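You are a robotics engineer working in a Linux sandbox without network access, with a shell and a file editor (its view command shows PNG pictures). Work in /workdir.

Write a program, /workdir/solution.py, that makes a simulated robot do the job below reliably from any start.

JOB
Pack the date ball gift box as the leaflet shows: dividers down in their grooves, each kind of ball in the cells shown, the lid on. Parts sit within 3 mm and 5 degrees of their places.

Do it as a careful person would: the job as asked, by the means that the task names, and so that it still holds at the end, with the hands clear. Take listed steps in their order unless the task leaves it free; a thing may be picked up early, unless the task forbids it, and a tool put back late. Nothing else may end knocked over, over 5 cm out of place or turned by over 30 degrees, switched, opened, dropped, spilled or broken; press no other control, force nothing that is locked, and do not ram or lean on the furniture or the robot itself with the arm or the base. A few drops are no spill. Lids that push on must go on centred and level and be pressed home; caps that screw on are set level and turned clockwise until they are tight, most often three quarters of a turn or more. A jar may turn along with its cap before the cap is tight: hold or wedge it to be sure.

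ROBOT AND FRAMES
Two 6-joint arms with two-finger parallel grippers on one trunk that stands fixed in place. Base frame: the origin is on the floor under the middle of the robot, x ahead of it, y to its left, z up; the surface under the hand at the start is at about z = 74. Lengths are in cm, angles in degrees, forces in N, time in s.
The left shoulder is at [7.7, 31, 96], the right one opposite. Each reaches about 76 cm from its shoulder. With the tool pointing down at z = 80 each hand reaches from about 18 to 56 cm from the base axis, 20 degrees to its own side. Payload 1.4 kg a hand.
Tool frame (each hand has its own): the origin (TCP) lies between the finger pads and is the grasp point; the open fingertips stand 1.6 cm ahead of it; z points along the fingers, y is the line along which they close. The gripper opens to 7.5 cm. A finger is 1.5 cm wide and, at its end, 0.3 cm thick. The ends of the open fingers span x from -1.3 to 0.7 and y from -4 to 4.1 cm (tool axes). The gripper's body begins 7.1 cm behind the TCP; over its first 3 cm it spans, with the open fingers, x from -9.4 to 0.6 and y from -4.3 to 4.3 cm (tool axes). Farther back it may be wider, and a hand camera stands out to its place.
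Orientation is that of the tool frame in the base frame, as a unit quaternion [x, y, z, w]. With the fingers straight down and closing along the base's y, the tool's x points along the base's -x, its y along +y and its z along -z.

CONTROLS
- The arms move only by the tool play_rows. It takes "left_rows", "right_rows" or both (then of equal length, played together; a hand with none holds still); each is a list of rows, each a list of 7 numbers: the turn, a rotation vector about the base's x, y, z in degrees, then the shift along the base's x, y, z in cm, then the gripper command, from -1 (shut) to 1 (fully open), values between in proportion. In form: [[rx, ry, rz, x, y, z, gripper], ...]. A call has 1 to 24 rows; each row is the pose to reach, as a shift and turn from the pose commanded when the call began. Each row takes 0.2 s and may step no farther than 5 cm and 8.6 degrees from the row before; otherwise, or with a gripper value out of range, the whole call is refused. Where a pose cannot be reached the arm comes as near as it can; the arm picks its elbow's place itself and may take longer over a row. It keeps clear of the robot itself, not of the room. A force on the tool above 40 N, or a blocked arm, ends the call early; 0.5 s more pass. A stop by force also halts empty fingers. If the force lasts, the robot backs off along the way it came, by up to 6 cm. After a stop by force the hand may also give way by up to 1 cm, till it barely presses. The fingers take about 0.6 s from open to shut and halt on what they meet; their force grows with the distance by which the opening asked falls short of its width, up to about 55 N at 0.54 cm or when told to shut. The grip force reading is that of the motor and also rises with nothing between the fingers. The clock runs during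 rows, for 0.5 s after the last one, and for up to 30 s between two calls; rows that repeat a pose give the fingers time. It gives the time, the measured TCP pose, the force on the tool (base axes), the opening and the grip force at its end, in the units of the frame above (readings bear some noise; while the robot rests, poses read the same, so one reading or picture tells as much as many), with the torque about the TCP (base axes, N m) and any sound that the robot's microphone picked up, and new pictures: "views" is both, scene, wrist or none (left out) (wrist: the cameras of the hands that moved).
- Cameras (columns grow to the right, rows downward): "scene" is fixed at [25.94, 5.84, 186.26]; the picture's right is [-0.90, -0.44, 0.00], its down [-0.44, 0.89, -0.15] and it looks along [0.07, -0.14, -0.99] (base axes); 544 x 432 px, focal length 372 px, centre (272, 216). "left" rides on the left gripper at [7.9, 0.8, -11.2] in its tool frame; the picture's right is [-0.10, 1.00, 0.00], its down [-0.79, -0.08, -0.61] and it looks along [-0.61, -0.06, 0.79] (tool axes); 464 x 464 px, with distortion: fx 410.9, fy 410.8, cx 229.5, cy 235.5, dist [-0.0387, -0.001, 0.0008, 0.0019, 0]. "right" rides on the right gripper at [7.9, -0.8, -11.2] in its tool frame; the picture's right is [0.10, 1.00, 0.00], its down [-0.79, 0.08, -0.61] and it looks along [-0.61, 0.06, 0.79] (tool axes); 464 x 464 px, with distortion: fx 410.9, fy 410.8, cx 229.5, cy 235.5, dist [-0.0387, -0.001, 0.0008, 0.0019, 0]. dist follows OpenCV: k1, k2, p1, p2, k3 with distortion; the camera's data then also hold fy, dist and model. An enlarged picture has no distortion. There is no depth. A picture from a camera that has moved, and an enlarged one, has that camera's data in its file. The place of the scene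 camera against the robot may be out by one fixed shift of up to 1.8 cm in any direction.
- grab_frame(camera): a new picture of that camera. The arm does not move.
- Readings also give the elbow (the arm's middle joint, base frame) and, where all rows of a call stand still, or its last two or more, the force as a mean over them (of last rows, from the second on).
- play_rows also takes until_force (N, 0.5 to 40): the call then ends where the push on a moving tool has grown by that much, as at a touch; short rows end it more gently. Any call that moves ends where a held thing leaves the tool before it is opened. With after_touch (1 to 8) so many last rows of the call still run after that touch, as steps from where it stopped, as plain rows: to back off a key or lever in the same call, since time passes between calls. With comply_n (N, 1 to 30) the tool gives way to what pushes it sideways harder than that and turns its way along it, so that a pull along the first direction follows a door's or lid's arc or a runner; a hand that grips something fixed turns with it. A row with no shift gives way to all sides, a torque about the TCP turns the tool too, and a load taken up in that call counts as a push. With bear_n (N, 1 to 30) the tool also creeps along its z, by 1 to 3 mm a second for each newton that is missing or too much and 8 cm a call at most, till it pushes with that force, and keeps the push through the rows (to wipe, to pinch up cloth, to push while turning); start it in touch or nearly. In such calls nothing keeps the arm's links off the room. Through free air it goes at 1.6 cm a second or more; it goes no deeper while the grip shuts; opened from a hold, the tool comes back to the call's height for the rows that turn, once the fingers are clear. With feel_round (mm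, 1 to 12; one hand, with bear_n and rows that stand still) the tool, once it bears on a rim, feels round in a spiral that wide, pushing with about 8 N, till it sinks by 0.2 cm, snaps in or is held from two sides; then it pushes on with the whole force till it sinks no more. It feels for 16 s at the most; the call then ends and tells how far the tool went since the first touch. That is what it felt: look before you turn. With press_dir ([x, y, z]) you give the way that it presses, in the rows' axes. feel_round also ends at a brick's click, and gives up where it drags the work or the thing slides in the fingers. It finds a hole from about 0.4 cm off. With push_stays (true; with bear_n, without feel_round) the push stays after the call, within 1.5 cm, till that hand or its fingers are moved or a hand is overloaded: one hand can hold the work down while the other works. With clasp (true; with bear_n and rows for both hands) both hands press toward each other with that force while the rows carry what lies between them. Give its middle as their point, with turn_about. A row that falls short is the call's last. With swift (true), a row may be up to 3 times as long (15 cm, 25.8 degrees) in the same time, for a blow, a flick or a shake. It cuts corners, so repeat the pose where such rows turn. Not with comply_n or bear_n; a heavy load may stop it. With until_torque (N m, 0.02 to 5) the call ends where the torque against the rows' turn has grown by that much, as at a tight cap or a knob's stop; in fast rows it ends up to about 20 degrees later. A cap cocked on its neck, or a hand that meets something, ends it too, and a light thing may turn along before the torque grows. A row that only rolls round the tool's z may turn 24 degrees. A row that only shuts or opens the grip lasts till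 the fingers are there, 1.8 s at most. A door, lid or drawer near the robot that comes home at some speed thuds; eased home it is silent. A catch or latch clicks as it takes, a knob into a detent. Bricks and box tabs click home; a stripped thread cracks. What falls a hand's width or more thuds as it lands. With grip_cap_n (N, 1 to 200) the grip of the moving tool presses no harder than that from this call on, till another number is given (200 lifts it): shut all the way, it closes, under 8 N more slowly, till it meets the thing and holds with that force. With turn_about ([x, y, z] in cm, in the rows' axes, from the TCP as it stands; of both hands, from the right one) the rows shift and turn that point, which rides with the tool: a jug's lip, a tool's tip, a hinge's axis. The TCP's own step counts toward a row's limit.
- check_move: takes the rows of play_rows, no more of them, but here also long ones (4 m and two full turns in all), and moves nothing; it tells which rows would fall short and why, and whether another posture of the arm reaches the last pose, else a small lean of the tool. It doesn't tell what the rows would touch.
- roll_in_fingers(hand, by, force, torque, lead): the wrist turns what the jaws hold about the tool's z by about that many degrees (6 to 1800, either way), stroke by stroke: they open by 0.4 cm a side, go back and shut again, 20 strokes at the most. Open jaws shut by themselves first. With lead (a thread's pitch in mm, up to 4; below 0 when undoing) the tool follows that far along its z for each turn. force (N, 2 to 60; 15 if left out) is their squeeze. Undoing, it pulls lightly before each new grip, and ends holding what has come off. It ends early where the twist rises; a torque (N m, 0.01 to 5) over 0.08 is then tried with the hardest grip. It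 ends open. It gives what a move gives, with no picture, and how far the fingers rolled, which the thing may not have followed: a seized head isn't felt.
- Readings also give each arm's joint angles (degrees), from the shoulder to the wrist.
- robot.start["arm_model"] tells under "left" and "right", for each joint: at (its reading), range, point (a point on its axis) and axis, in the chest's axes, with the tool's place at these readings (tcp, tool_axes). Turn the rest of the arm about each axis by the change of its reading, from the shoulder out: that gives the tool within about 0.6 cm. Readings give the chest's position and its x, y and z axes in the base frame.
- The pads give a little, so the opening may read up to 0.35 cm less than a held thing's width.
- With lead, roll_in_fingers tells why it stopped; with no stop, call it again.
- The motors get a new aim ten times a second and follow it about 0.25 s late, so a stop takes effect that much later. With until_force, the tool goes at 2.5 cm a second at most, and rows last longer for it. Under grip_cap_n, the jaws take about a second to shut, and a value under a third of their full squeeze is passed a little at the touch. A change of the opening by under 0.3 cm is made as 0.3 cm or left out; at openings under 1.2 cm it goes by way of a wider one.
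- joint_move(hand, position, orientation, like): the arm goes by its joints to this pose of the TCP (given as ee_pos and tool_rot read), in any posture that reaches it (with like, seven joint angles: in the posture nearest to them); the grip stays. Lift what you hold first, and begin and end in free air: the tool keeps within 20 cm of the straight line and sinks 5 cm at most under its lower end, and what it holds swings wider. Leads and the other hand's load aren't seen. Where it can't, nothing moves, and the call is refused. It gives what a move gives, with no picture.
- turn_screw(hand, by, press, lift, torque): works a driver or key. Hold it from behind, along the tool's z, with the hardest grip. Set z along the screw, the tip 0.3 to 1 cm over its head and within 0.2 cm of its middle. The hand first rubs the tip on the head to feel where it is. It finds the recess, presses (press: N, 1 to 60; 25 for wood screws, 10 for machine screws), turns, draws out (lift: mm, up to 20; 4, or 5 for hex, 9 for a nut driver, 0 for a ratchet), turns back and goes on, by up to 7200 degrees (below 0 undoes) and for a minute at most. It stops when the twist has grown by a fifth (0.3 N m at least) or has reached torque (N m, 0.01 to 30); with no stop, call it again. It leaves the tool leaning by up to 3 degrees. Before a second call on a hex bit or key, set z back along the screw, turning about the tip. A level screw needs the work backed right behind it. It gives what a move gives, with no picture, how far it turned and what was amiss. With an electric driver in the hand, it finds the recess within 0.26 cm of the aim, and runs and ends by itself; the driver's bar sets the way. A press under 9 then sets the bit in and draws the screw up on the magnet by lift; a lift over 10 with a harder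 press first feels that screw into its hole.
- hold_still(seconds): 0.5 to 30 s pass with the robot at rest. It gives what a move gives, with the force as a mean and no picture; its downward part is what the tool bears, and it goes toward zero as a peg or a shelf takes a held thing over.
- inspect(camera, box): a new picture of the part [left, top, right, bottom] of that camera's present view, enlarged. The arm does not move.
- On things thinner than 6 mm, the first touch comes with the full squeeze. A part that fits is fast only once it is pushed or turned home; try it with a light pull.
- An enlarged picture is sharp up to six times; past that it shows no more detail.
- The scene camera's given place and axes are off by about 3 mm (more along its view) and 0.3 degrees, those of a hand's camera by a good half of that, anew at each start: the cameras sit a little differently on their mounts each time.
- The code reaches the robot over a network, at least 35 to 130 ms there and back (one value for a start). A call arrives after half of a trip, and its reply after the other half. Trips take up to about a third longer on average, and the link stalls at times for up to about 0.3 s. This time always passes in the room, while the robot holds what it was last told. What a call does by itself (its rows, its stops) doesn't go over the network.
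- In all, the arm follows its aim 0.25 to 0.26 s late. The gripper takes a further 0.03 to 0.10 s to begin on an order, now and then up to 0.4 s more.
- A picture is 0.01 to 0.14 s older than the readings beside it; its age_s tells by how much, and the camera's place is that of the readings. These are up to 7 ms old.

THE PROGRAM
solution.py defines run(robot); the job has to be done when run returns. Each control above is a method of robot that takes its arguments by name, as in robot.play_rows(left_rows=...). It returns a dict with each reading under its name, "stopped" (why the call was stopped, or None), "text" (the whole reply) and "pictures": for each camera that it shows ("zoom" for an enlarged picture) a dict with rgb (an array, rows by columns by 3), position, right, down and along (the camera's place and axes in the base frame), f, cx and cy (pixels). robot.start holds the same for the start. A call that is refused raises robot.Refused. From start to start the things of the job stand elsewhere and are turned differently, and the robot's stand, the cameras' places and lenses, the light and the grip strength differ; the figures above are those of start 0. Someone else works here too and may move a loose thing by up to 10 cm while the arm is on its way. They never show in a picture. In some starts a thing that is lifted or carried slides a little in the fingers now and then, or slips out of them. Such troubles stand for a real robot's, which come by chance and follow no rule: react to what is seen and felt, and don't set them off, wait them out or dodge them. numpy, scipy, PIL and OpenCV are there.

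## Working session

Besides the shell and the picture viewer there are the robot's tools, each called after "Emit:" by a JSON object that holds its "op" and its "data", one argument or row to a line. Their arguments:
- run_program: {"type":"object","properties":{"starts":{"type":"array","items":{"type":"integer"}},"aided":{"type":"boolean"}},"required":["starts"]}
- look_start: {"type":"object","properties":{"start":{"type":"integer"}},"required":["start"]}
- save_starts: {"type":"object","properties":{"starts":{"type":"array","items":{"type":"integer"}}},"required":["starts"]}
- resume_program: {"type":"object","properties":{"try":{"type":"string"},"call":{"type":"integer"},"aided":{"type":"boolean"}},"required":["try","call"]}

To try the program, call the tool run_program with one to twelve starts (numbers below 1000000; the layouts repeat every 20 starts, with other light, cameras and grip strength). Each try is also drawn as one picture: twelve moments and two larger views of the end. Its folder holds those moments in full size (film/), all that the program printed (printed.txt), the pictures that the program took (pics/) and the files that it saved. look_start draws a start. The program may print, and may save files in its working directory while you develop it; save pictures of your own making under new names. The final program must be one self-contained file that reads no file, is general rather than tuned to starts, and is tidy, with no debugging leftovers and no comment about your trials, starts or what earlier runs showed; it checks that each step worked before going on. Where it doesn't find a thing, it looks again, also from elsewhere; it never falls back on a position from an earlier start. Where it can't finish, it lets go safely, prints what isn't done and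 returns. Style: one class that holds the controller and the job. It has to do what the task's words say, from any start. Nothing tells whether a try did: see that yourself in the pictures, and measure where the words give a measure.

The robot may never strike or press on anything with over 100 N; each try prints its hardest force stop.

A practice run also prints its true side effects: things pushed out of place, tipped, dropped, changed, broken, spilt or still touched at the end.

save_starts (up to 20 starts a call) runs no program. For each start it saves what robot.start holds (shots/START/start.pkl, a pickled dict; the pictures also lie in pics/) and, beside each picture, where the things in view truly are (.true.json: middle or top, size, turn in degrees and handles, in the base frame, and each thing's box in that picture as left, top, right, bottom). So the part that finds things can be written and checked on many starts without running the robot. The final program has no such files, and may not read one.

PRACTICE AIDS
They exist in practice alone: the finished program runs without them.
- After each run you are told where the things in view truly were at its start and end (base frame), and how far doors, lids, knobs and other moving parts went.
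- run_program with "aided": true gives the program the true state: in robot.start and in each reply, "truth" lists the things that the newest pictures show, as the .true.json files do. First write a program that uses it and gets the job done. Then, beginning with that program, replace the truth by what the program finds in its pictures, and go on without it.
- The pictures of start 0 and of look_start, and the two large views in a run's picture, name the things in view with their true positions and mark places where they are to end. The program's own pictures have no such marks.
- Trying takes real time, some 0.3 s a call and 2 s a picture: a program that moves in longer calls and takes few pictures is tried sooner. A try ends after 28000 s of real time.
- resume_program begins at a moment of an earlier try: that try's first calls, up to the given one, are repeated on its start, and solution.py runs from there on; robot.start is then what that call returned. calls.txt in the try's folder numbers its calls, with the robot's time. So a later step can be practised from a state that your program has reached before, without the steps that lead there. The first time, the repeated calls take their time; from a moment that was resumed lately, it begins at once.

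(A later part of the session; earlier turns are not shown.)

```bash
cd /workdir && ls && wc -l src/*.py devtail.py && cat src/a_geometry.py src/b_models.py
```

```text
__pycache__
an1.py
an10.py
an11.py
an12.py
an13.py
an14.py
an15.py
an16.py
an16h.py
an17.py
an18.py
an19.py
an2.py
an20.py
an21.py
an22.py
an23.py
an24.py
an25.py
an26.py
an27.py
an28.py
an29.py
an3.py
an30.py
an31.py
an32.py
an33.py
an34.py
an35.py
an36.py
an4.py
an5.py
an6.py
an7.py
an8.py
an9.py
build.py
dev.py
devtail.py
e1.py
e2.py
e3.py
e4.py
ed.py
exp1.py
exp2.py
exp_drop.txt
exp_high.txt
fitlib.py
kin.py
lib.py
mod.py
mont.py
pics
runs
shots
slides.py
solution.py
src
src_bak_026
src_bak_030
start0
summ.py
t1.py
t2.py
t3.py
t_fall.py
t_scene.py
t_win.py
t_win2.py
t_win3.py
tones.npy
tr.py
tr2.py
v
vis.py
  224 src/a_geometry.py
  112 src/b_models.py
  261 src/c_vision.py
  120 src/cc_balls.py
   26 src/d_setup.py
  251 src/e_arms.py
  223 src/f_job.py
  249 src/g_balls.py
  143 devtail.py
 1609 total
"""Pack the date ball gift box: dividers, balls by the leaflet's key, lid.

Each part is a model made of blocks, fitted to the edges in the pictures. The fit also tells where
the hands truly are, so every close move is steered by what the cameras see. While one hand sets a
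divider or the lid, the other hand's camera watches from the side. Lengths are in cm, angles in degrees.
"""
from functools import partial
from itertools import product
from types import SimpleNamespace as Bag

import cv2
import numpy as np
from scipy.spatial.transform import Rotation as Rot

TABLE_Z = 74.0
PITCH, FLOOR, RIM = 4.6, 0.8, 3.0                # the box: cell size, height of its floor and its rim
CARD_HEIGHT, LONG_HALF, SHORT_HALF = 2.2, 14.0, 4.8
RACK_TOP, RACK_PITCH = 1.2, 3.09
LID_HEIGHT, KNOB_HEIGHT, LID_REST = 4.0, 2.2, 0.9
BALL_RADIUS, BALL_Z = 1.66, TABLE_Z + 1.85       # a ball lies on the table or on the thin tray
CELLS = np.array([(x, y, FLOOR + 1.6) for x in (PITCH / 2, -PITCH / 2) for y in PITCH * np.arange(2.5, -3, -1)])
FULL_OPENING, FINGER_TIP, ARM_GAP = 7.5, 1.6, 6.0
PLAIN, WOOD, RED, BLANK = range(4)               # what a block is made of; BLANK only hides things
STEP_NEEDED = np.array([0.13, 0.10, 0.10])       # least step of redness, warmth, brightness at an edge
KINDS = ["coconut", "plain date", "sesame", "pistachio"]
PRINTED_TONES = np.array([(0.1, 0.12, -0.3), (0.32, 0.35, -1.3), (0.2, 0.37, -0.6), (0.08, 0.39, -0.9)])  # against paper
BALL_GRIP, FULL_GRIP, BALL_TILTS = 1.5, 200, np.arange(-14, 36, 7)
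BALL_IN_HAND, KNOB_IN_HAND = np.array([-0.2, 0, 1.05]), np.array([-0.3, 0, 0.7])
CARD_HEAD_START, LID_HEAD_START = 0.45, 0.25     # by so much the end that a slanting way would carry astray goes in first
JOINTS = [0, 1, 3, 4, 5, 6]
SHOULDER, ELBOW = 1, 2                           # the shoulder raises and lowers the hand most exactly
JOINT_DRAG = np.array([0.22, 0.8, 0.48, 0.5, 0.55, 0.36])       # first guess of each joint's dead band
JOINT_SCATTER = np.array([0.07, 0.06, 0.13, 0.15, 0.13, 0.11])  # how exactly each joint can be set
JOINT_RUN_UP = np.array([0.3, 0.3, 0.4, 0.7, 0.6, 0.5])         # the shortest move that ends so exactly
JOINT_STIFFNESS = np.array([80, 80, 80, 10, 10, 10])            # N m per radian
HAND_SPHERES = np.array([(0, 0, -0.5, 3.5), (-2.5, 0, -4, 4.5), (-1.5, 0, -8.5, 5), (-7, 0, -8.5, 5),
                         (-4.4, 0, -14, 5), (7.9, 0, -11.2, 3)])
UP = np.array([0.0, 0.0, 1.0])

# How far a fit may move a body: turns about, then shifts along, its own axes.
HAND_SLACK = (2.0, 2.0, 2.0, 0.6, 0.6, 0.6)
RESTING_SLACK = (0.01, 0.01, 0.7, 0.3, 0.3, 0.005)
FALLEN_SLACK = (3.0, 8.0, 1.0, 0.5, 0.5, 1.0)
RACKED_SLACK = (10.0, 0.1, 0.6, 0.2, 0.06, 0.01)
SEATED_SLACK = (1.0, 0.1, 0.3, 0.07, 0.04, 0.02)
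PINCHED_SLACK = (0.5, 3.0, 0.5, 0.4, 0.15, 0.4)
KNOB_SLACK = (1.5, 1.5, 2.0, 0.3, 0.3, 0.3)
GROOVED_SLACK = (1.0, 2.0, 0.3, 0.07, 0.06, 0.5)


# ---------------------------------------------------------------- geometry

def frame(pos=(0, 0, 0), yaw=0.0, pitch=0.0, roll=0.0):
    T = np.eye(4)
    T[:3, :3] = Rot.from_euler("ZYX", [yaw, pitch, roll], degrees=True).as_matrix()
    T[:3, 3] = pos
    return T


def tool_frame(pos, yaw=0.0, tilt=0.0):
    """Fingers down, leaning forward by tilt in the direction yaw, with the camera behind them."""
    return frame(pos, yaw, 180 - tilt)


def turn(rotvec):
    return cv2.Rodrigues(np.radians(np.asarray(rotvec, float)))[0]


def inv(T):
    return np.linalg.inv(T)


def apply(T, points):
    return np.asarray(points, float) @ T[:3, :3].T + T[:3, 3]


def gap(A, B):
    """Turn and shift that take pose A to pose B, in the outer axes."""
    return np.r_[Rot.from_matrix(B[:3, :3] @ A[:3, :3].T).as_rotvec(degrees=True), B[:3, 3] - A[:3, 3]]


def moved(T, step):
    M = np.eye(4)
    M[:3, :3] = turn(step[:3]) @ T[:3, :3]
    M[:3, 3] = T[:3, 3] + step[3:]
    return M


def raised(T, height):
    return frame(height * UP) @ T


def levelled(T, pivot=0.0):
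    """The same pose turned upright about a point at this height in it."""
    return raised(frame(apply(T, pivot * UP), yaw_of(T)), -pivot)


def yaw_of(T):
    return np.degrees(np.arctan2(T[1, 0], T[0, 0]))


def bearing(vector):
    return np.degrees(np.arctan2(vector[1], vector[0]))


def wrap(angle, period=360):
    return (angle + period / 2) % period - period / 2


def norm(v):
    return np.linalg.norm(v, axis=-1)


def unit(v):
    return v / np.maximum(norm(v), 1e-9)[..., None]


def forward(arm, q):
    """Tool pose, Jacobian (per degree) and joint places of an arm at these joint angles."""
    R, p = arm.chest[:3, :3], arm.chest[:3, 3]
    axes, places = [], []
    for axis, point, angle in zip(arm.axes, arm.points, q - arm.zero):
        axes.append(R @ axis)
        places.append(R @ point + p)
        R = R @ turn(axis * angle)
        p = places[-1] - R @ point
    T = np.eye(4)
    T[:3, :3], T[:3, 3] = R @ arm.tool[:3, :3], R @ arm.tool[:3, 3] + p
    axes, places = np.array(axes), np.array(places)
    return T, np.vstack([axes.T, np.radians(1) * np.cross(axes, T[:3, 3] - places).T]), places


def inverse(arm, goal, q, margin=2.0):
    """Joint angles for a pose, and by how much it is missed. The place counts for more than the turn."""
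    weight = np.array([1, 1, 1, 5, 5, 5])
    low, high = arm.limits[:, 0] + margin, arm.limits[:, 1] - margin
    q = np.clip(q, low, high)
    for _ in range(40):
        T, J, _ = forward(arm, q)
        miss, J = gap(T, goal) * weight, J * weight[:, None]
        step = np.linalg.solve(J.T @ J + 1e-3 * np.eye(6), J.T @ miss)
        J = J * ~(((q <= low) & (step < 0)) | ((q >= high) & (step > 0)))
        step = np.linalg.solve(J.T @ J + 1e-3 * np.eye(6), J.T @ miss)
        q = np.clip(q + step * min(1, 20 / max(np.abs(step).max(), 1e-9)), low, high)
        if np.abs(step).max() < 1e-3:
            break
    return q, norm(miss)


def arm_spheres(arm, q):
    """Centres and radii of spheres that cover an arm from its elbow on."""
    T, _, places = forward(arm, q)
    links = np.vstack([np.linspace(places[2], places[3], 5), places[4]])
    return np.vstack([apply(T, HAND_SPHERES[:, :3]), links]), np.r_[HAND_SPHERES[:, 3], [5] * 6]


def body_gap(arm, T):
    """The room that a hand at this pose has from the robot's mounting plate, trunk and shoulder."""
    centres = apply(T, HAND_SPHERES[:, :3])
    x, y, z = apply(inv(arm.chest), centres).T
    gaps = [norm(np.maximum(np.c_[x, np.abs(y), z] - corner, 0)) for corner in ((17.3, 99, -11.7), (17.3, 10, -6))]
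    return (np.array(gaps + [norm((centres - arm.base)[:, :2]) - 6.5]) - HAND_SPHERES[:, 3]).min() - 1.7


def tip_frame(pos, yaw=0.0, tilt=0.0):
    """The tool's pose when the fingertips are at pos."""
    return tool_frame(pos, yaw, tilt) @ frame((0, 0, -FINGER_TIP))


def holding(point, in_hand, yaw, tilt):
    """The tool's pose when this point of the hand is at that point."""
    return tool_frame(point, yaw, tilt) @ frame(-in_hand)


def lowest_tip(tilt):
    """The point of the fingertips' edge that is lowest at this tilt, in the tool frame."""
    return np.array([np.clip(tilt / 20 - 0.15, -0.8, 0.5), 0, FINGER_TIP])


def paced(start, poses):
    """The same poses, with more put between those that lie too far apart for a row."""
    rows = []
    for T in poses:
        step = gap(start, T)
        n = int(max(norm(step[:3]) / 8.2, norm(step[3:]) / 4.6)) + 1
        rows += [moved(start, step * k / n) for k in range(1, n + 1)]
        start = T
    return rows


def rest_angles(arm, goal):
    """Joint angles from which a pose is best sought: the elbow up, the arm swung toward it."""
    side, radial = np.sign(arm.axes[0][2]), bearing(goal[:3, 3] - arm.base)
    return np.array([side * radial, 35, 75, 60, 90, side * wrap(radial - bearing(goal[:3, 1]) + 90)])


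def swing(arm, T):
    return np.kron(np.eye(2), frame(yaw=bearing(T[:3, 3] - arm.base))[:3, :3])


def slant(arm, T):
    """How far a thing at this pose moves along its own x and y for each cm that the shoulder raises it."""
    r = (T[:3, 3] - arm.base) @ T[:3, :3]
    return r[:2] * -r[2] / norm(r[:2]) ** 2


def true_pose(arm, read):
    """Where the hand is when its motors read this pose. The error swings round with the arm."""
    return moved(read, swing(arm, read) @ arm.bias)


def read_pose(arm, true):
    read = true
    for _ in range(3):
        read = moved(true, -swing(arm, read) @ arm.bias)
    return read


def viewpoint(arm, target, heading, elevation, distance):
    """The pose of a hand whose camera has the target in the upper part of its picture, clear of the fingers."""
    sight = arm.hand.mount[:3, :3] @ unit(np.array([0, -0.3, 1]))
    T = tool_frame((0, 0, 0), heading, 90 - elevation - np.degrees(np.arctan2(-sight[0], sight[2])))
    T[:3, 3] = target - T[:3, :3] @ (arm.hand.mount[:3, 3] + distance * sight)
    return T

# ---------------------------------------------------------------- models of the parts

def block(x, y, z, stuff, bevel=0.0):
    return [min(x), min(y), min(z), max(x), max(y), max(z), stuff, bevel]


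def make_shape(blocks, ends=(), step=0.8):
    """A model made of blocks, with points strung along its edges. The ends are the points by which it is lined up."""
    blocks = np.array(blocks, float)
    rows = []
    for b, a in product(blocks, range(3)):
        length = b[3 + a] - b[a]
        if b[6] == BLANK or length < 0.22:
            continue
        n = max(1, round(length / (step if length > 3 else step / 2)))
        for signs, k in product(product((-1, 1), repeat=2), range(n)):
            outward = np.insert(signs, a, 0)
            point = (b[:3] + b[3:6] + outward * (b[3:6] - b[:3])) / 2
            point[a] = b[a] + length * (k + 0.5) / n
            rows.append([*point, *np.eye(3)[a], *outward, length / n, b[6], b[7]])
    rows = np.array(rows).reshape(-1, 12)
    points, axes, outward = rows[:, :3], rows[:, 3:6], rows[:, 6:9]
    across, filled = np.cross(axes, outward), 0
    for probe in (outward, -outward, across, -across):
        p = (points + 0.01 * probe)[:, None]
        within = ((p > blocks[:, :3]) & (p < blocks[:, 3:6])).all(2)
        filled = filled + (within & (blocks[:, 6] == rows[:, 10:11])).any(1)
    rows = rows[filled % 2 == 1]
    return Bag(blocks=blocks, points=rows[:, :3], axes=rows[:, 3:6], outward=rows[:, 6:9], span=rows[:, 9],
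               stuff=rows[:, 10], bevel=rows[:, 11], ends=np.array(list(ends), float))


def between(half, cuts, width):
    """The stretches that remain of -half..half when slots of this width are cut at these places."""
    ends = [-half] + [c + s * width / 2 for c in cuts for s in (-1, 1)] + [half]
    return list(zip(ends[::2], ends[1::2]))


def box_shape():
    blocks = [block((-5.8, 5.8), (-15, 15), (0, FLOOR), WOOD, 0.1)]
    for s in (-1, 1):
        blocks += [block((s * 4.9, s * 5.3), (-14.5, 14.5), (FLOOR, RIM), WOOD, 0.05),
                   block((-4.9, 4.9), (s * 14.1, s * 14.5), (FLOOR, RIM), WOOD, 0.05)]
        for z, width in (((FLOOR, RIM - 0.2), 0.42), ((RIM - 0.2, RIM), 0.62)):
            blocks += [block((s * 4.6, s * 4.9), y, z, WOOD) for y in between(14.1, PITCH * np.arange(-2, 3), width)]
            blocks += [block(x, (s * 13.8, s * 14.1), z, WOOD) for x in between(4.6, [0], width)]
    return make_shape(blocks)


def divider_shape(long):
    """Along x, standing on z = 0. The long one has five slots from above, a short one has one from below."""
    half, cuts = (LONG_HALF, PITCH * np.arange(-2, 3)) if long else (SHORT_HALF, [0])
    layers = [((0, 1.07), [], 0), ((1.07, 2.0), cuts, 0.42), ((2.0, CARD_HEIGHT), cuts, 0.62)]
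    blocks = [block(x, (-0.145, 0.145), z if long else CARD_HEIGHT - np.array(z), RED)
              for z, slots, width in layers for x in between(half, slots, width)]
    return make_shape(blocks, [(-half, 0, 0), (half, 0, 0)], 0.6)


def rack_shape():
    middle = -2.5 * RACK_PITCH
    blocks = [block((-14.85, 14.85), (middle - 9.38, middle + 9.38), (0, RACK_TOP), WOOD, 0.3)]
    for s, y in product((-1, 1), between(9.25, RACK_PITCH * np.arange(-2.5, 3), 0.6)):
        blocks.append(block((s * 2.2, s * 3.4), middle + np.array(y), (RACK_TOP, RACK_TOP + 0.7), WOOD))
    return make_shape(blocks)


def lid_shape():
    top = LID_HEIGHT
    blocks = [block((-5.73, 5.73), (-0.8, 0.8), (top, top + 0.03), WOOD),
              block((-1.3, 1.3), (-1.3, 1.3), (top, top + KNOB_HEIGHT), BLANK)]
    for s in (-1, 1):
        blocks += [block((s * 5.4, s * 5.7), (-14.9, 14.9), (0, top), RED),
                   block((-5.4, 5.4), (s * 14.6, s * 14.9), (0, top), RED),
                   block((s * 4.2, s * 5.4), (-14.6, 14.6), (top - 0.3, top), RED),
                   block((-4.2, 4.2), (s * 13.4, s * 14.6), (top - 0.3, top), RED),
                   block((s * 5.7, s * 5.73), (-0.8, 0.8), (0, top), WOOD)]
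    return make_shape(blocks, product((-5.4, 5.4), (-14.6, 14.6), [0]))


def ball_shape():
    return make_shape([block((-r, r), (-r, r), (-h, h), BLANK) for r, h in ((1.7, 0.6), (1.2, 1.6))], [(0, 0, 0)])


def gripper_hulls(width, own):
    """Corners of convex pieces that cover a gripper, in its tool frame."""
    sections = [(1.9, -1.0, 0.8, 0.5), (-1.6, -3.0, 1.1, 1.15), (-5.2, -5.4, 1.5, 2.8), (-7.1, -9.4, 1.6, 3.1)]
    hulls = [[(x, s * (width / 2 + y), z) for z, front, back, thick in pair for x in (front, back) for y in (-0.2, thick)]
             for s in (-1, 1) for pair in zip(sections, sections[1:])]
    hulls.append(list(product((-9.4, -0.5 if own else 1.6), (-5.2, 5.2), (-6.6, -10.2))))
    return hulls if own else hulls + [list(product((-8, -1), (-3.5, 3.5), (-10, -22))),
                                      list(product((-1, 10), (-3, 3), (-9, -14)))]


def body(name, shape, local, parent=None, slack=None, kind=None):
    """Something with a pose, which may ride on another body."""
    return Bag(name=name, shape=shape, local=local, parent=parent, slack=slack, kind=kind, seen=False)


def pose_of(thing):
    return thing.local if thing.parent is None else pose_of(thing.parent) @ thing.local


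def rides_on(thing, other):
    return thing is other or (thing.parent is not None and rides_on(thing.parent, other))


def attach(thing, parent, slack):
    pose = pose_of(thing)
    thing.parent, thing.slack = parent, slack
    thing.local = pose if parent is None else inv(pose_of(parent)) @ pose
```

```bash
cd /workdir && cat src/cc_balls.py src/d_setup.py
```

```text
# ---------------------------------------------------------------- balls and the leaflet's key

def edge_field(view, faint):
    """The doubled direction of the change of colour at each pixel: of length near 1 where it is more than faint."""
    colour = cv2.GaussianBlur(np.log(view.rgb + 20), (0, 0), 0.9)
    dx, dy = (cv2.Sobel(colour, cv2.CV_32F, *order, scale=1 / 8) for order in ((1, 0), (0, 1)))
    xx, xy, yy = (dx * dx).sum(2), (dx * dy).sum(2), (dy * dy).sum(2)
    return np.dstack([xx - yy, 2 * xy]) / (xx + yy + faint * np.sqrt(xx + yy) + 1e-6)[..., None]


def rings(view, centres, radii, count):
    """Pixels along spokes round these centres, which spokes are in sight, and their directions."""
    sight = unit(centres - view.pose[:3, 3])
    u, angles = unit(np.cross(sight, view.pose[:3, 0])), np.linspace(0, 2 * np.pi, count, endpoint=False)[:, None]
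    spokes = np.cos(angles) * u[..., None, :] + np.sin(angles) * np.cross(sight, u)[..., None, :]
    pixels = project(view, centres[..., None, None, :] + np.array(radii)[:, None] * spokes[..., None, :])[0]
    return pixels, (inside(view, pixels, 2) & (sample(view.blind, pixels) == 0)).all(-1), spokes


def roundness(field, pixels):
    """How well the picture's edges run round the rings, from -1 to 1 for each of their pixels."""
    tangent = unit(np.roll(pixels, 1, -3) - np.roll(pixels, -1, -3))
    (x, y), (cos, sin) = np.moveaxis(tangent, -1, 0), np.moveaxis(sample(field, pixels), -1, 0)
    return (y * y - x * x) * cos - 2 * x * y * sin


def outline(view, centre):
    """Fit a circle to the ball near this centre. Its size in the picture tells how far off it is."""
    eye, offsets, field = view.pose[:3, 3], np.linspace(-0.5, 0.5, 51), edge_field(view, 0.05)
    grid = np.array(list(product(np.linspace(-1, 1, 11), np.linspace(-1, 1, 11), np.linspace(-0.4, 0.4, 5))))
    for reach in (0.3, 0.1, 0.04):
        pixels, clear, spokes = rings(view, centre, BALL_RADIUS + offsets, 72)
        if clear.mean() < 0.35:
            return None
        match, axes = np.maximum(roundness(field, pixels)[clear], 0) ** 2, spokes[[0, 18]]
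        at = np.interp(reach * (grid[:, :2] @ axes @ spokes[clear].T + grid[:, 2:]), offsets, np.arange(51))
        best = reach * grid[np.interp(at + 51 * np.arange(len(match)), np.arange(match.size), match.ravel()).sum(1).argmax()]
        centre = eye + (centre + best[:2] @ axes - eye) * BALL_RADIUS / (BALL_RADIUS + best[2])
    pixels, clear, _ = rings(view, centre, BALL_RADIUS + np.linspace(-0.1, 0.1, 5), 72)
    if (roundness(edge_field(view, 0.004), pixels)[clear].max(1) > 0.72).sum() < 0.7 * max(clear.sum(), 32):
        return None
    return centre


def trace(views, centre, reach):
    """The place, within reach of this centre, where a ball suits the edges of all views best; and how well in each."""
    grid = np.array(list(product(np.linspace(-1, 1, 11), repeat=3)))
    fields = [cv2.GaussianBlur(edge_field(view, 0.05), (0, 0), 0.03 * view.f[0] / norm(centre - view.pose[:3, 3]))
              for view in views]
    for share in (1, 0.3):
        centres = centre + share * grid * reach
        match = [roundness(field, rings(view, centres, [BALL_RADIUS], 60)[0]) for view, field in zip(views, fields)]
        match = (np.maximum(match, 0) ** 2).mean((2, 3))
        best = match.sum(0).argmax()
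        centre = centres[best]
    return centre, match[:, best]


def kind_of(view, centre):
    """Which kind a ball is, by its hue against the grey around it."""
    colour = sample(view.rgb, rings(view, centre, BALL_RADIUS * np.linspace(0.1, 1.6, 16), 72)[0])
    around = tones(colour[:, -4:].reshape(-1, 3))
    grey = np.median(around[around[:, 1] <= np.median(around[:, 1])], 0)
    redness, warmth, _ = tones(colour[:, :7].mean((0, 1))) - (grey if grey[1] < 0.1 else 0)
    return 0 if warmth < 0.12 else 1 if redness > 0.465 * warmth else 2 if redness > 0.18 * warmth else 3


def pinpoint(guess, spread, sightings):
    """A ball's centre from a guess and from (camera, centre) pairs. These tell the direction better than the range."""
    weight = np.diag(1 / np.array(spread) ** 2)
    moment = weight @ guess
    for eye, centre in sightings:
        along = np.outer(*[unit(centre - eye)] * 2)
        more = (np.eye(3) - along) / (0.005 * norm(centre - eye)) ** 2 + along / (0.025 * norm(centre - eye)) ** 2
        weight, moment = weight + more, moment + more @ centre
    return np.linalg.solve(weight, moment)


def spot_balls(view, near=None, span=0.0):
    """The centres of the balls that lie about in a view, all or those within a span of a point."""
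    middle = at_height(view, view.centre * [1, 0.5], BALL_Z)[0] if near is None else near
    size = view.f[0] / norm(middle - view.pose[:3, 3])
    grid = np.arange(0, len(view.rgb), max(2.0, 0.2 * size))
    centres = at_height(view, np.array(list(product(grid, grid))), middle[2])
    centres = centres[norm(centres - view.pose[:3, 3]) < 70]
    if near is not None:
        centres = centres[norm(centres - near) < span]
    pixels, clear, _ = rings(view, centres, [BALL_RADIUS], 24)
    match = roundness(cv2.GaussianBlur(edge_field(view, 0.01), (0, 0), 0.08 * size), pixels)[..., 0]
    score = (match * clear).sum(1) / np.maximum(clear.sum(1), 16)
    balls = []
    while len(score) and score.max() > (0.4 if near is None else 0.25):
        balls.append(outline(view, centres[score.argmax()]))
        score[norm(centres - centres[score.argmax()]) < 2.8] = 0
    return [centre for centre in balls if centre is not None]


def read_key(view):
    """The kind of ball that the leaflet's picture from above shows in each cell, or None."""
    ink = (tones(cv2.GaussianBlur(view.rgb, (0, 0), 1))[..., 1] > 0.24).astype(np.uint8)
    ink = cv2.morphologyEx(ink, cv2.MORPH_CLOSE, np.ones((3, 3), np.uint8))
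    plan = np.float32([(5.8, 15), (-5.8, 15), (5.8, -15), (-5.8, -15)])
    disc = np.array([p for p in product(np.linspace(-1, 1, 7), repeat=2) if norm(np.array(p)) <= 1])
    least, key = 0.055, None
    for contour in cv2.findContours(ink, cv2.RETR_LIST, cv2.CHAIN_APPROX_SIMPLE)[0]:
        corners = cv2.approxPolyDP(cv2.convexHull(contour), 0.03 * cv2.arcLength(contour, True), True)[:, 0]
        if len(corners) != 4 or cv2.contourArea(contour) < 1200 or not inside(view, corners, 3).all():
            continue
        sight = rays(view, corners)
        sides = np.argsort(-bearing(sight.T)).reshape(2, 2)
        order = [k for side in sides for k in side[np.argsort(-sight[side, 2])]]
        warp = cv2.getPerspectiveTransform(plan, np.float32(corners[order]))
        cells, paper = (tones(np.median(sample(view.rgb, cv2.perspectiveTransform(np.float32(points), warp)), 1))
                        for points in (CELLS[:, None, :2] + disc, [plan * (1.5, 0.8)]))
        for gain in np.linspace(0.8, 1.25, 10):
            unlike = norm((gain * (cells - paper)[:, None] - PRINTED_TONES) * (1.6, 1, 0.2))
            if unlike.min(1).max() < least:
                least, key = unlike.min(1).max(), unlike.argmin(1).tolist()
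    return key

# ---------------------------------------------------------------- the robot

def sense(arm, reply):
    """Take in an arm's readings. The place of the tool is given more finely than the joint angles."""
    q = np.array(reply[arm.name + "_joint angles"])[JOINTS]
    T, J, _ = forward(arm, q)
    arm.q = q + np.linalg.pinv(J[3:]) @ (reply[arm.name + "_ee_pos"] - T[:3, 3])
    arm.read = forward(arm, arm.q)[0]
    arm.hand.local, arm.hand.width = true_pose(arm, arm.read), reply[arm.name + "_grip_width"]


def make_arm(start, name):
    model, picture = start["arm_model"][name], start["pictures"][name]
    chest, tool = frame(start["chest position"]), frame(model["tcp"])
    chest[:3, :3] = np.array(start["chest axes"]).T
    tool[:3, :3] = Rot.from_matrix(np.array(model["tool_axes"]).T).as_matrix()
    axes, points, zero, limits = (np.array(model[key], float)[JOINTS] for key in ("axis", "point", "at", "range"))
    arm = Bag(name=name, chest=chest, tool=tool, axes=unit(axes), points=points, zero=zero, limits=limits,
              base=apply(chest, points[0]), hand=body(name, None, None, slack=HAND_SLACK), opening=FULL_OPENING,
              side=1 if name == "left" else -1, pickup=None, least_width=0, adrift=False, sag=np.zeros(6), drag=JOINT_DRAG, site="park", bias=np.zeros(6), biases={})
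    sense(arm, start)
    arm.hand.mount = inv(arm.read) @ camera_frame(picture)
    arm.command, arm.lens = arm.read, make_view(picture, arm.hand)
    return arm
```

```bash
cd /workdir && cat src/g_balls.py
```

```text
    # ------------------------------------------------------------ balls

    def read_leaflet(self):
        """The leaflet stands behind the lid; its picture from above is low on the right."""
        for spot in ((14, -13, 9), (14, -4, 10), (14, -22, 10), (16, -13, 16), (14, 8, 10)):
            self.face(self.right, self.lid.local[:3, 3] + spot, "leaflet", 30, 38)
            self.key = read_key(self.snap(self.right))
            if self.key:
                return
        raise RuntimeError("the leaflet could not be read")

    def room_at(self, point):
        """How far a point on the table is from the box and from the lid."""
        return min((np.abs(apply(inv(part.local), point)[:2]) - (6, 15.2)).max() for part in (self.box, self.lid))

    def loose(self):
        return [ball for ball in self.balls if ball.parent is None]

    def survey(self):
        """Map the balls that lie about, looking to the left of the box and then all round till none is missing."""
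        self.balls = list(self.packed.values())
        self.park(self.right)
        self.find(self.left, self.box)
        for spot in ((-4, 33), (8, 33), (-10, 33), (0, 45), (0, 20), (-12, 12), (-12, -8), (10, 12), (10, -8), (0, -22)):
            self.face(self.left, np.r_[self.box.local[:2, 3] + spot, BALL_Z], "box", 60, 40)
            view = self.snap(self.left)
            for seen in spot_balls(view):
                centre = at_height(view, project(view, seen)[0], BALL_Z)[0]
                if self.room_at(centre) > 0 and all(norm(centre - b.local[:3, 3]) > 2.8 for b in self.loose()):
                    self.balls.append(body("ball", ball_shape(), frame(centre), kind=kind_of(view, seen)))
            if len(self.balls) >= len(CELLS):
                return
        self.rescue()

    def rescue(self):
        """A missing ball may have fallen into a cell. If that is not one for its kind, it is lifted out."""
        self.find(self.left, self.box)
        view, kinds = self.snap(self.left), [ball.kind for ball in self.balls]
        traces = {cell: trace([view], apply(self.box.local, CELLS[cell]), 0.7) for cell in range(12) if cell not in self.packed}
        cell = max(traces, key=lambda cell: traces[cell][1][0])
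        ball = body("ball", ball_shape(), frame(apply(inv(self.box.local), traces[cell][0])), self.box,
                    kind=max(self.key, key=lambda kind: self.key.count(kind) - kinds.count(kind)))
        for _ in range(4):
            if not (arm := self.gather(ball, cell, (-45, 45))):
                return
            if ball.kind == self.key[cell]:
                self.let_go(arm, ball, 0.5, self.box)
                return self.tend(arm, ball, cell)
            self.grip(arm, 3.75)
            self.sink(arm, -0.6 / forward(arm, arm.q)[1][5, SHOULDER])
            self.grip(arm, 0, grip_cap_n=BALL_GRIP)
            ball.local = frame(CELLS[cell])
            self.back_off(arm, 6)
            if self.holds(arm):
                ball.parent, ball.local = arm.hand, frame((0, 0, FINGER_TIP))
                self.lay_down(arm, ball, self.free_spot(arm))
                return self.survey()
            self.watch(arm, ball, True)

    def grasp_on(self, arm, centre, tilt):
        """The grasp on a ball at the heading nearest to the arm's own that leaves room for the fingers and the hand."""
        others = [b.local[:3, 3] for b in self.loose() if norm(b.local[:3, 3] - centre) > 1]
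        options = []
        for turn_by in range(-90, 91, 15):
            grasp = holding(centre, BALL_IN_HAND, bearing(centre - arm.base) + turn_by, tilt)
            fingers = apply(grasp, BALL_IN_HAND + [(0, 2.6, 0), (0, -2.6, 0)])
            gaps = [norm(fingers - other).min() - BALL_RADIUS for other in others] + list(map(self.room_at, fingers))
            cramped = max(0, -min(body_gap(arm, read_pose(arm, raised(grasp, height))) for height in (0, 3)))
            options.append((abs(turn_by) - 100 * min(1, *gaps) + 40 * cramped, grasp))
        return min(options, key=lambda option: option[0])[1]

    def costs(self, arm, point, loose):
        """What each tilt costs an arm that holds a ball at this point, on the table or over the box."""
        grasps = [self.grasp_on(arm, point, tilt) if loose else holding(point, BALL_IN_HAND, bearing(point - arm.base), tilt)
                  for tilt in BALL_TILTS]
        failed = sum(25 * (np.abs(BALL_TILTS - tilt) < 10) for one, place, tilt in self.failures
                     if one is arm and norm(place - point) < 3)
        return np.array([self.strain(arm, [T, raised(T, 3)], 85) for T in grasps]) + 0.4 * np.abs(BALL_TILTS) + failed

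    def close_in(self, arm, ball, tilt):
        """Bring the open fingers round a ball, looking at it anew at each stop."""
        mapped, sightings, arm.opening = ball.local[:3, 3].copy(), [], 4.8
        grasp = self.grasp_on(arm, mapped, tilt)
        for back in (8, 3.5, 0, 0, 0):
            goal = frame(ball.local[:3, 3] - mapped) @ grasp @ frame((0, 0, -back))
            if not sightings:
                arrived = self.travel(arm, goal, "box", 85)
            elif len(sightings) < 3:
                arrived = self.move(arm, [goal])
            elif (np.abs(apply(inv(arm.hand.local), ball.local[:3, 3]) - BALL_IN_HAND) > 0.22).any():
                arrived = self.nudge(arm, goal, BALL_IN_HAND[None], free=False)
            else:
                break
            view = self.snap(arm)
            seen = spot_balls(view, ball.local[:3, 3], 1.5 if sightings else 4.5)
            seen = [centre for centre in seen if sightings or kind_of(view, centre) == ball.kind]
            if not (arrived and seen):
                self.back_off(arm)
                return False
            sightings.append((view.pose[:3, 3], min(seen, key=lambda centre: norm(centre - ball.local[:3, 3]))))
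            ball.local[:3, 3] = pinpoint(np.r_[sightings[-1][1][:2], BALL_Z], (9, 9, 0.5), sightings)
        return True

    def take_ball(self, arm, ball, tilt):
        """Lift a ball with a light grip. A way that fails is noted, so that others are tried first."""
        mapped = ball.local[:3, 3].copy()
        if not (self.close_in(arm, ball, tilt) and self.clasp(arm, BALL_GRIP, 2.8)):
            self.failures.append((arm, mapped, tilt))
            return False
        self.vacated.append(np.r_[mapped[:2], ball.local[2, 3]])
        in_hand = apply(inv(arm.hand.local), ball.local[:3, 3]) * [1, 0, 1]
        ball.parent, ball.local = arm.hand, inv(holding((0, 0, 0), in_hand, 0, tilt))
        self.back_off(arm)
        return self.holds(arm)

    def lower_into(self, arm, part, entry, tolerance):
        """Bring a held ball, or the bare fingertips, down to this pose over a cell."""
        for _ in range(3):
            if self.bring(arm, part, entry, entry[:3, 3], arm.side * np.array([70, 55, 40])):
                if self.line_up(arm, part, entry, tolerance):
                    self.sink(arm, self.landing(arm, part, entry)[0])
                    return self.holds(arm)
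            if not self.holds(arm):
                return False
        raise RuntimeError("the hand could not be brought over a cell")

    def place_ball(self, arm, ball, tilt, cell):
        """Carry a ball over its cell and let it go with the fingertips just clear of the dividers."""
        if arm is self.right or self.right.site != "watch":
            self.park(self.other(arm))
        if not self.take_ball(arm, ball, tilt):
            return False
        heading = bearing(apply(self.box.local, CELLS[cell]) - arm.base) - yaw_of(self.box.local)
        lowest = apply(holding((0, 0, 0), BALL_IN_HAND, 0, tilt), lowest_tip(tilt))[2]
        if not self.lower_into(arm, ball, frame((*CELLS[cell, :2], RIM + 0.3 - lowest), heading), (0.1, 0.1, 1)):
            return False
        self.let_go(arm, ball, 0.55, self.box)
        return self.tend(arm, ball, cell)

    def tend(self, arm, ball, cell):
        """Look whether a ball lies in its cell. If it has rolled aside, ease it back to the middle."""
        for tries_left in range(5, -1, -1):
            ball.local = frame(CELLS[cell])
            if not (self.watch(arm, ball, True) and ball.share > 0.45):
                return False
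            print("rests", ball.share, ball.local[:3, 3] - CELLS[cell], *true_offset(self, ball, frame(CELLS[cell])))  #DEV
            if not tries_left or norm((ball.local[:3, 3] - CELLS[cell])[:2]) < 0.27:
                break
            if not (arm := self.gather(ball, cell, range(-90, 90, 15))):
                return False
            self.let_go(arm, ball, 0.5, self.box)
        self.packed[cell] = ball
        self.balls = self.loose() + list(self.packed.values())
        return True

    def gather(self, ball, cell, headings):
        """Close the fingertips round the middle of a cell, along the way that its ball lies off. Gives the arm that has it."""
        off, options = (ball.local[:3, 3] - CELLS[cell])[:2], []
        for arm, heading, tilt in product(self.arms, headings, BALL_TILTS):
            entry, hold = frame((*CELLS[cell, :2], RIM + 0.2), heading), holding((0, 0, 0), lowest_tip(tilt), 0, tilt)
            cost = self.strain(arm, [raised(self.box.local @ entry @ hold, height) for height in (0, 3)], 85)
            askew = wrap(heading + yaw_of(self.box.local) - bearing(self.box.local[:3, 3] - arm.base))
            options.append((cost + 0.4 * abs(tilt) + 0.2 * abs(askew) + 100 * abs(off @ entry[:2, 0]), arm, entry, hold))
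        _, arm, entry, hold = min(options, key=lambda option: option[0])
        self.grip(arm, 2 * (abs(off @ entry[:2, 1]) + BALL_RADIUS + 0.15))
        self.lower_into(arm, body("fingertips", ball_shape(), inv(hold), arm.hand), entry, (0.1, 0.1, 1))
        return arm if self.clasp(arm, BALL_GRIP, 1.5) else None

    def free_spot(self, arm):
        """Of the spots where balls have lain, the one that suits this arm best."""
        def crowding(spot):
            return sum(max(0, 4.5 - norm(ball.local[:3, 3] - spot)) for ball in self.loose())
        return min(self.vacated, key=lambda spot: self.costs(arm, spot, True).min() + 100 * crowding(spot))

    def lay_down(self, arm, ball, spot):
        tilt = BALL_TILTS[self.costs(arm, spot, True).argmin()]
        goal = self.grasp_on(arm, spot + 0.15 * UP, tilt) @ frame(BALL_IN_HAND - ball.local[:3, 3])
        self.park(self.other(arm))
        self.travel(arm, raised(goal, 1.5), "box", goal[2, 3] + 7)
        if not self.holds(arm):
            return False
        self.move(arm, [goal], free=False)
        self.let_go(arm, ball, 0.8, None)
        return True

    def relay(self, kind):
        """The left hand lays a ball of this kind where the right hand reaches it."""
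        spot, balls = self.free_spot(self.right), [ball for ball in self.loose() if ball.kind == kind]
        costs = np.array([self.costs(self.left, ball.local[:3, 3], True) for ball in balls]) + self.costs(self.left, spot, True)
        ball, tilt = balls[costs.min(1).argmin()], BALL_TILTS[costs.min(0).argmin()]
        self.park(self.right)
        return self.take_ball(self.left, ball, tilt) and self.lay_down(self.left, ball, spot)

    def fill_row(self, row):
        """Fill these cells, each time with the ball, the hand and the tilt that suit best."""
        for _ in range(18):
            cells, options = [cell for cell in row if cell not in self.packed], []
            if not cells:
                return
            for arm in self.arms:
                there = {cell: self.costs(arm, apply(self.box.local, CELLS[cell] + UP), False) for cell in cells}
                for ball in self.loose():
                    if fitting := [cell for cell in cells if self.key[cell] == ball.kind]:
                        here = self.costs(arm, ball.local[:3, 3], True)
                        options += [(cost, arm, ball, tilt, cell) for cell in fitting
                                    for cost, tilt in zip(np.maximum(here, there[cell]), BALL_TILTS)]
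            if options:
                cost, arm, ball, tilt, cell = min(options, key=lambda o: o[0] + 0.3 * norm(o[2].local[:3, 3] - self.right.base))
                if self.relay(ball.kind) if cost > 45 and self.vacated else self.place_ball(arm, ball, tilt, cell):
                    continue
            self.survey()
        raise RuntimeError("not all balls could be found and taken")

    # ------------------------------------------------------------ the whole job

    def prepare(self):
        self.park(self.left)
        self.find(self.right, self.box)
        self.lid.local[:2, 3] = self.box.local[:2, 3] + (16, 0)
        self.rack.local[:2, 3] = self.box.local[:2, 3] + (0, -22)
        self.find(self.right, self.lid)
        self.read_leaflet()
        self.park(self.right)
        self.find(self.left, self.box)

    def withdraw(self):
        """Lay down what a hand still holds where it was taken, and clear both hands away."""
        for arm in sorted(self.arms, key=lambda one: one.pickup is not None):
            if arm.pickup is not None and arm.opening == 0 and self.holds(arm):
                self.travel(arm, raised(arm.pickup, 3), arm.site)
                self.move(arm, [raised(arm.pickup, 0.2)], free=False)
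                self.grip(arm, arm.hand.width + 1)
            self.park(arm)

    def pack(self):
        steps = [("looking the things over", self.prepare), *((f"divider {k + 1}", partial(self.set_divider, k)) for k in range(6)),
                 ("finding the balls", self.survey), ("the far row", partial(self.fill_row, [0, 1, 2, 3, 4, 5])),
                 ("the near row", partial(self.fill_row, [6, 7, 8, 9, 10, 11])), ("the lid", self.close_lid)]
        try:
            while steps:
                steps[0][1]()
                steps.pop(0)
        except (RuntimeError, self.robot.Refused) as trouble:
            print(f"Stopped: {trouble}. Not done: {', '.join(name for name, _ in steps)}.")
        self.withdraw()


def run(robot):
    Packer(robot).pack()
```

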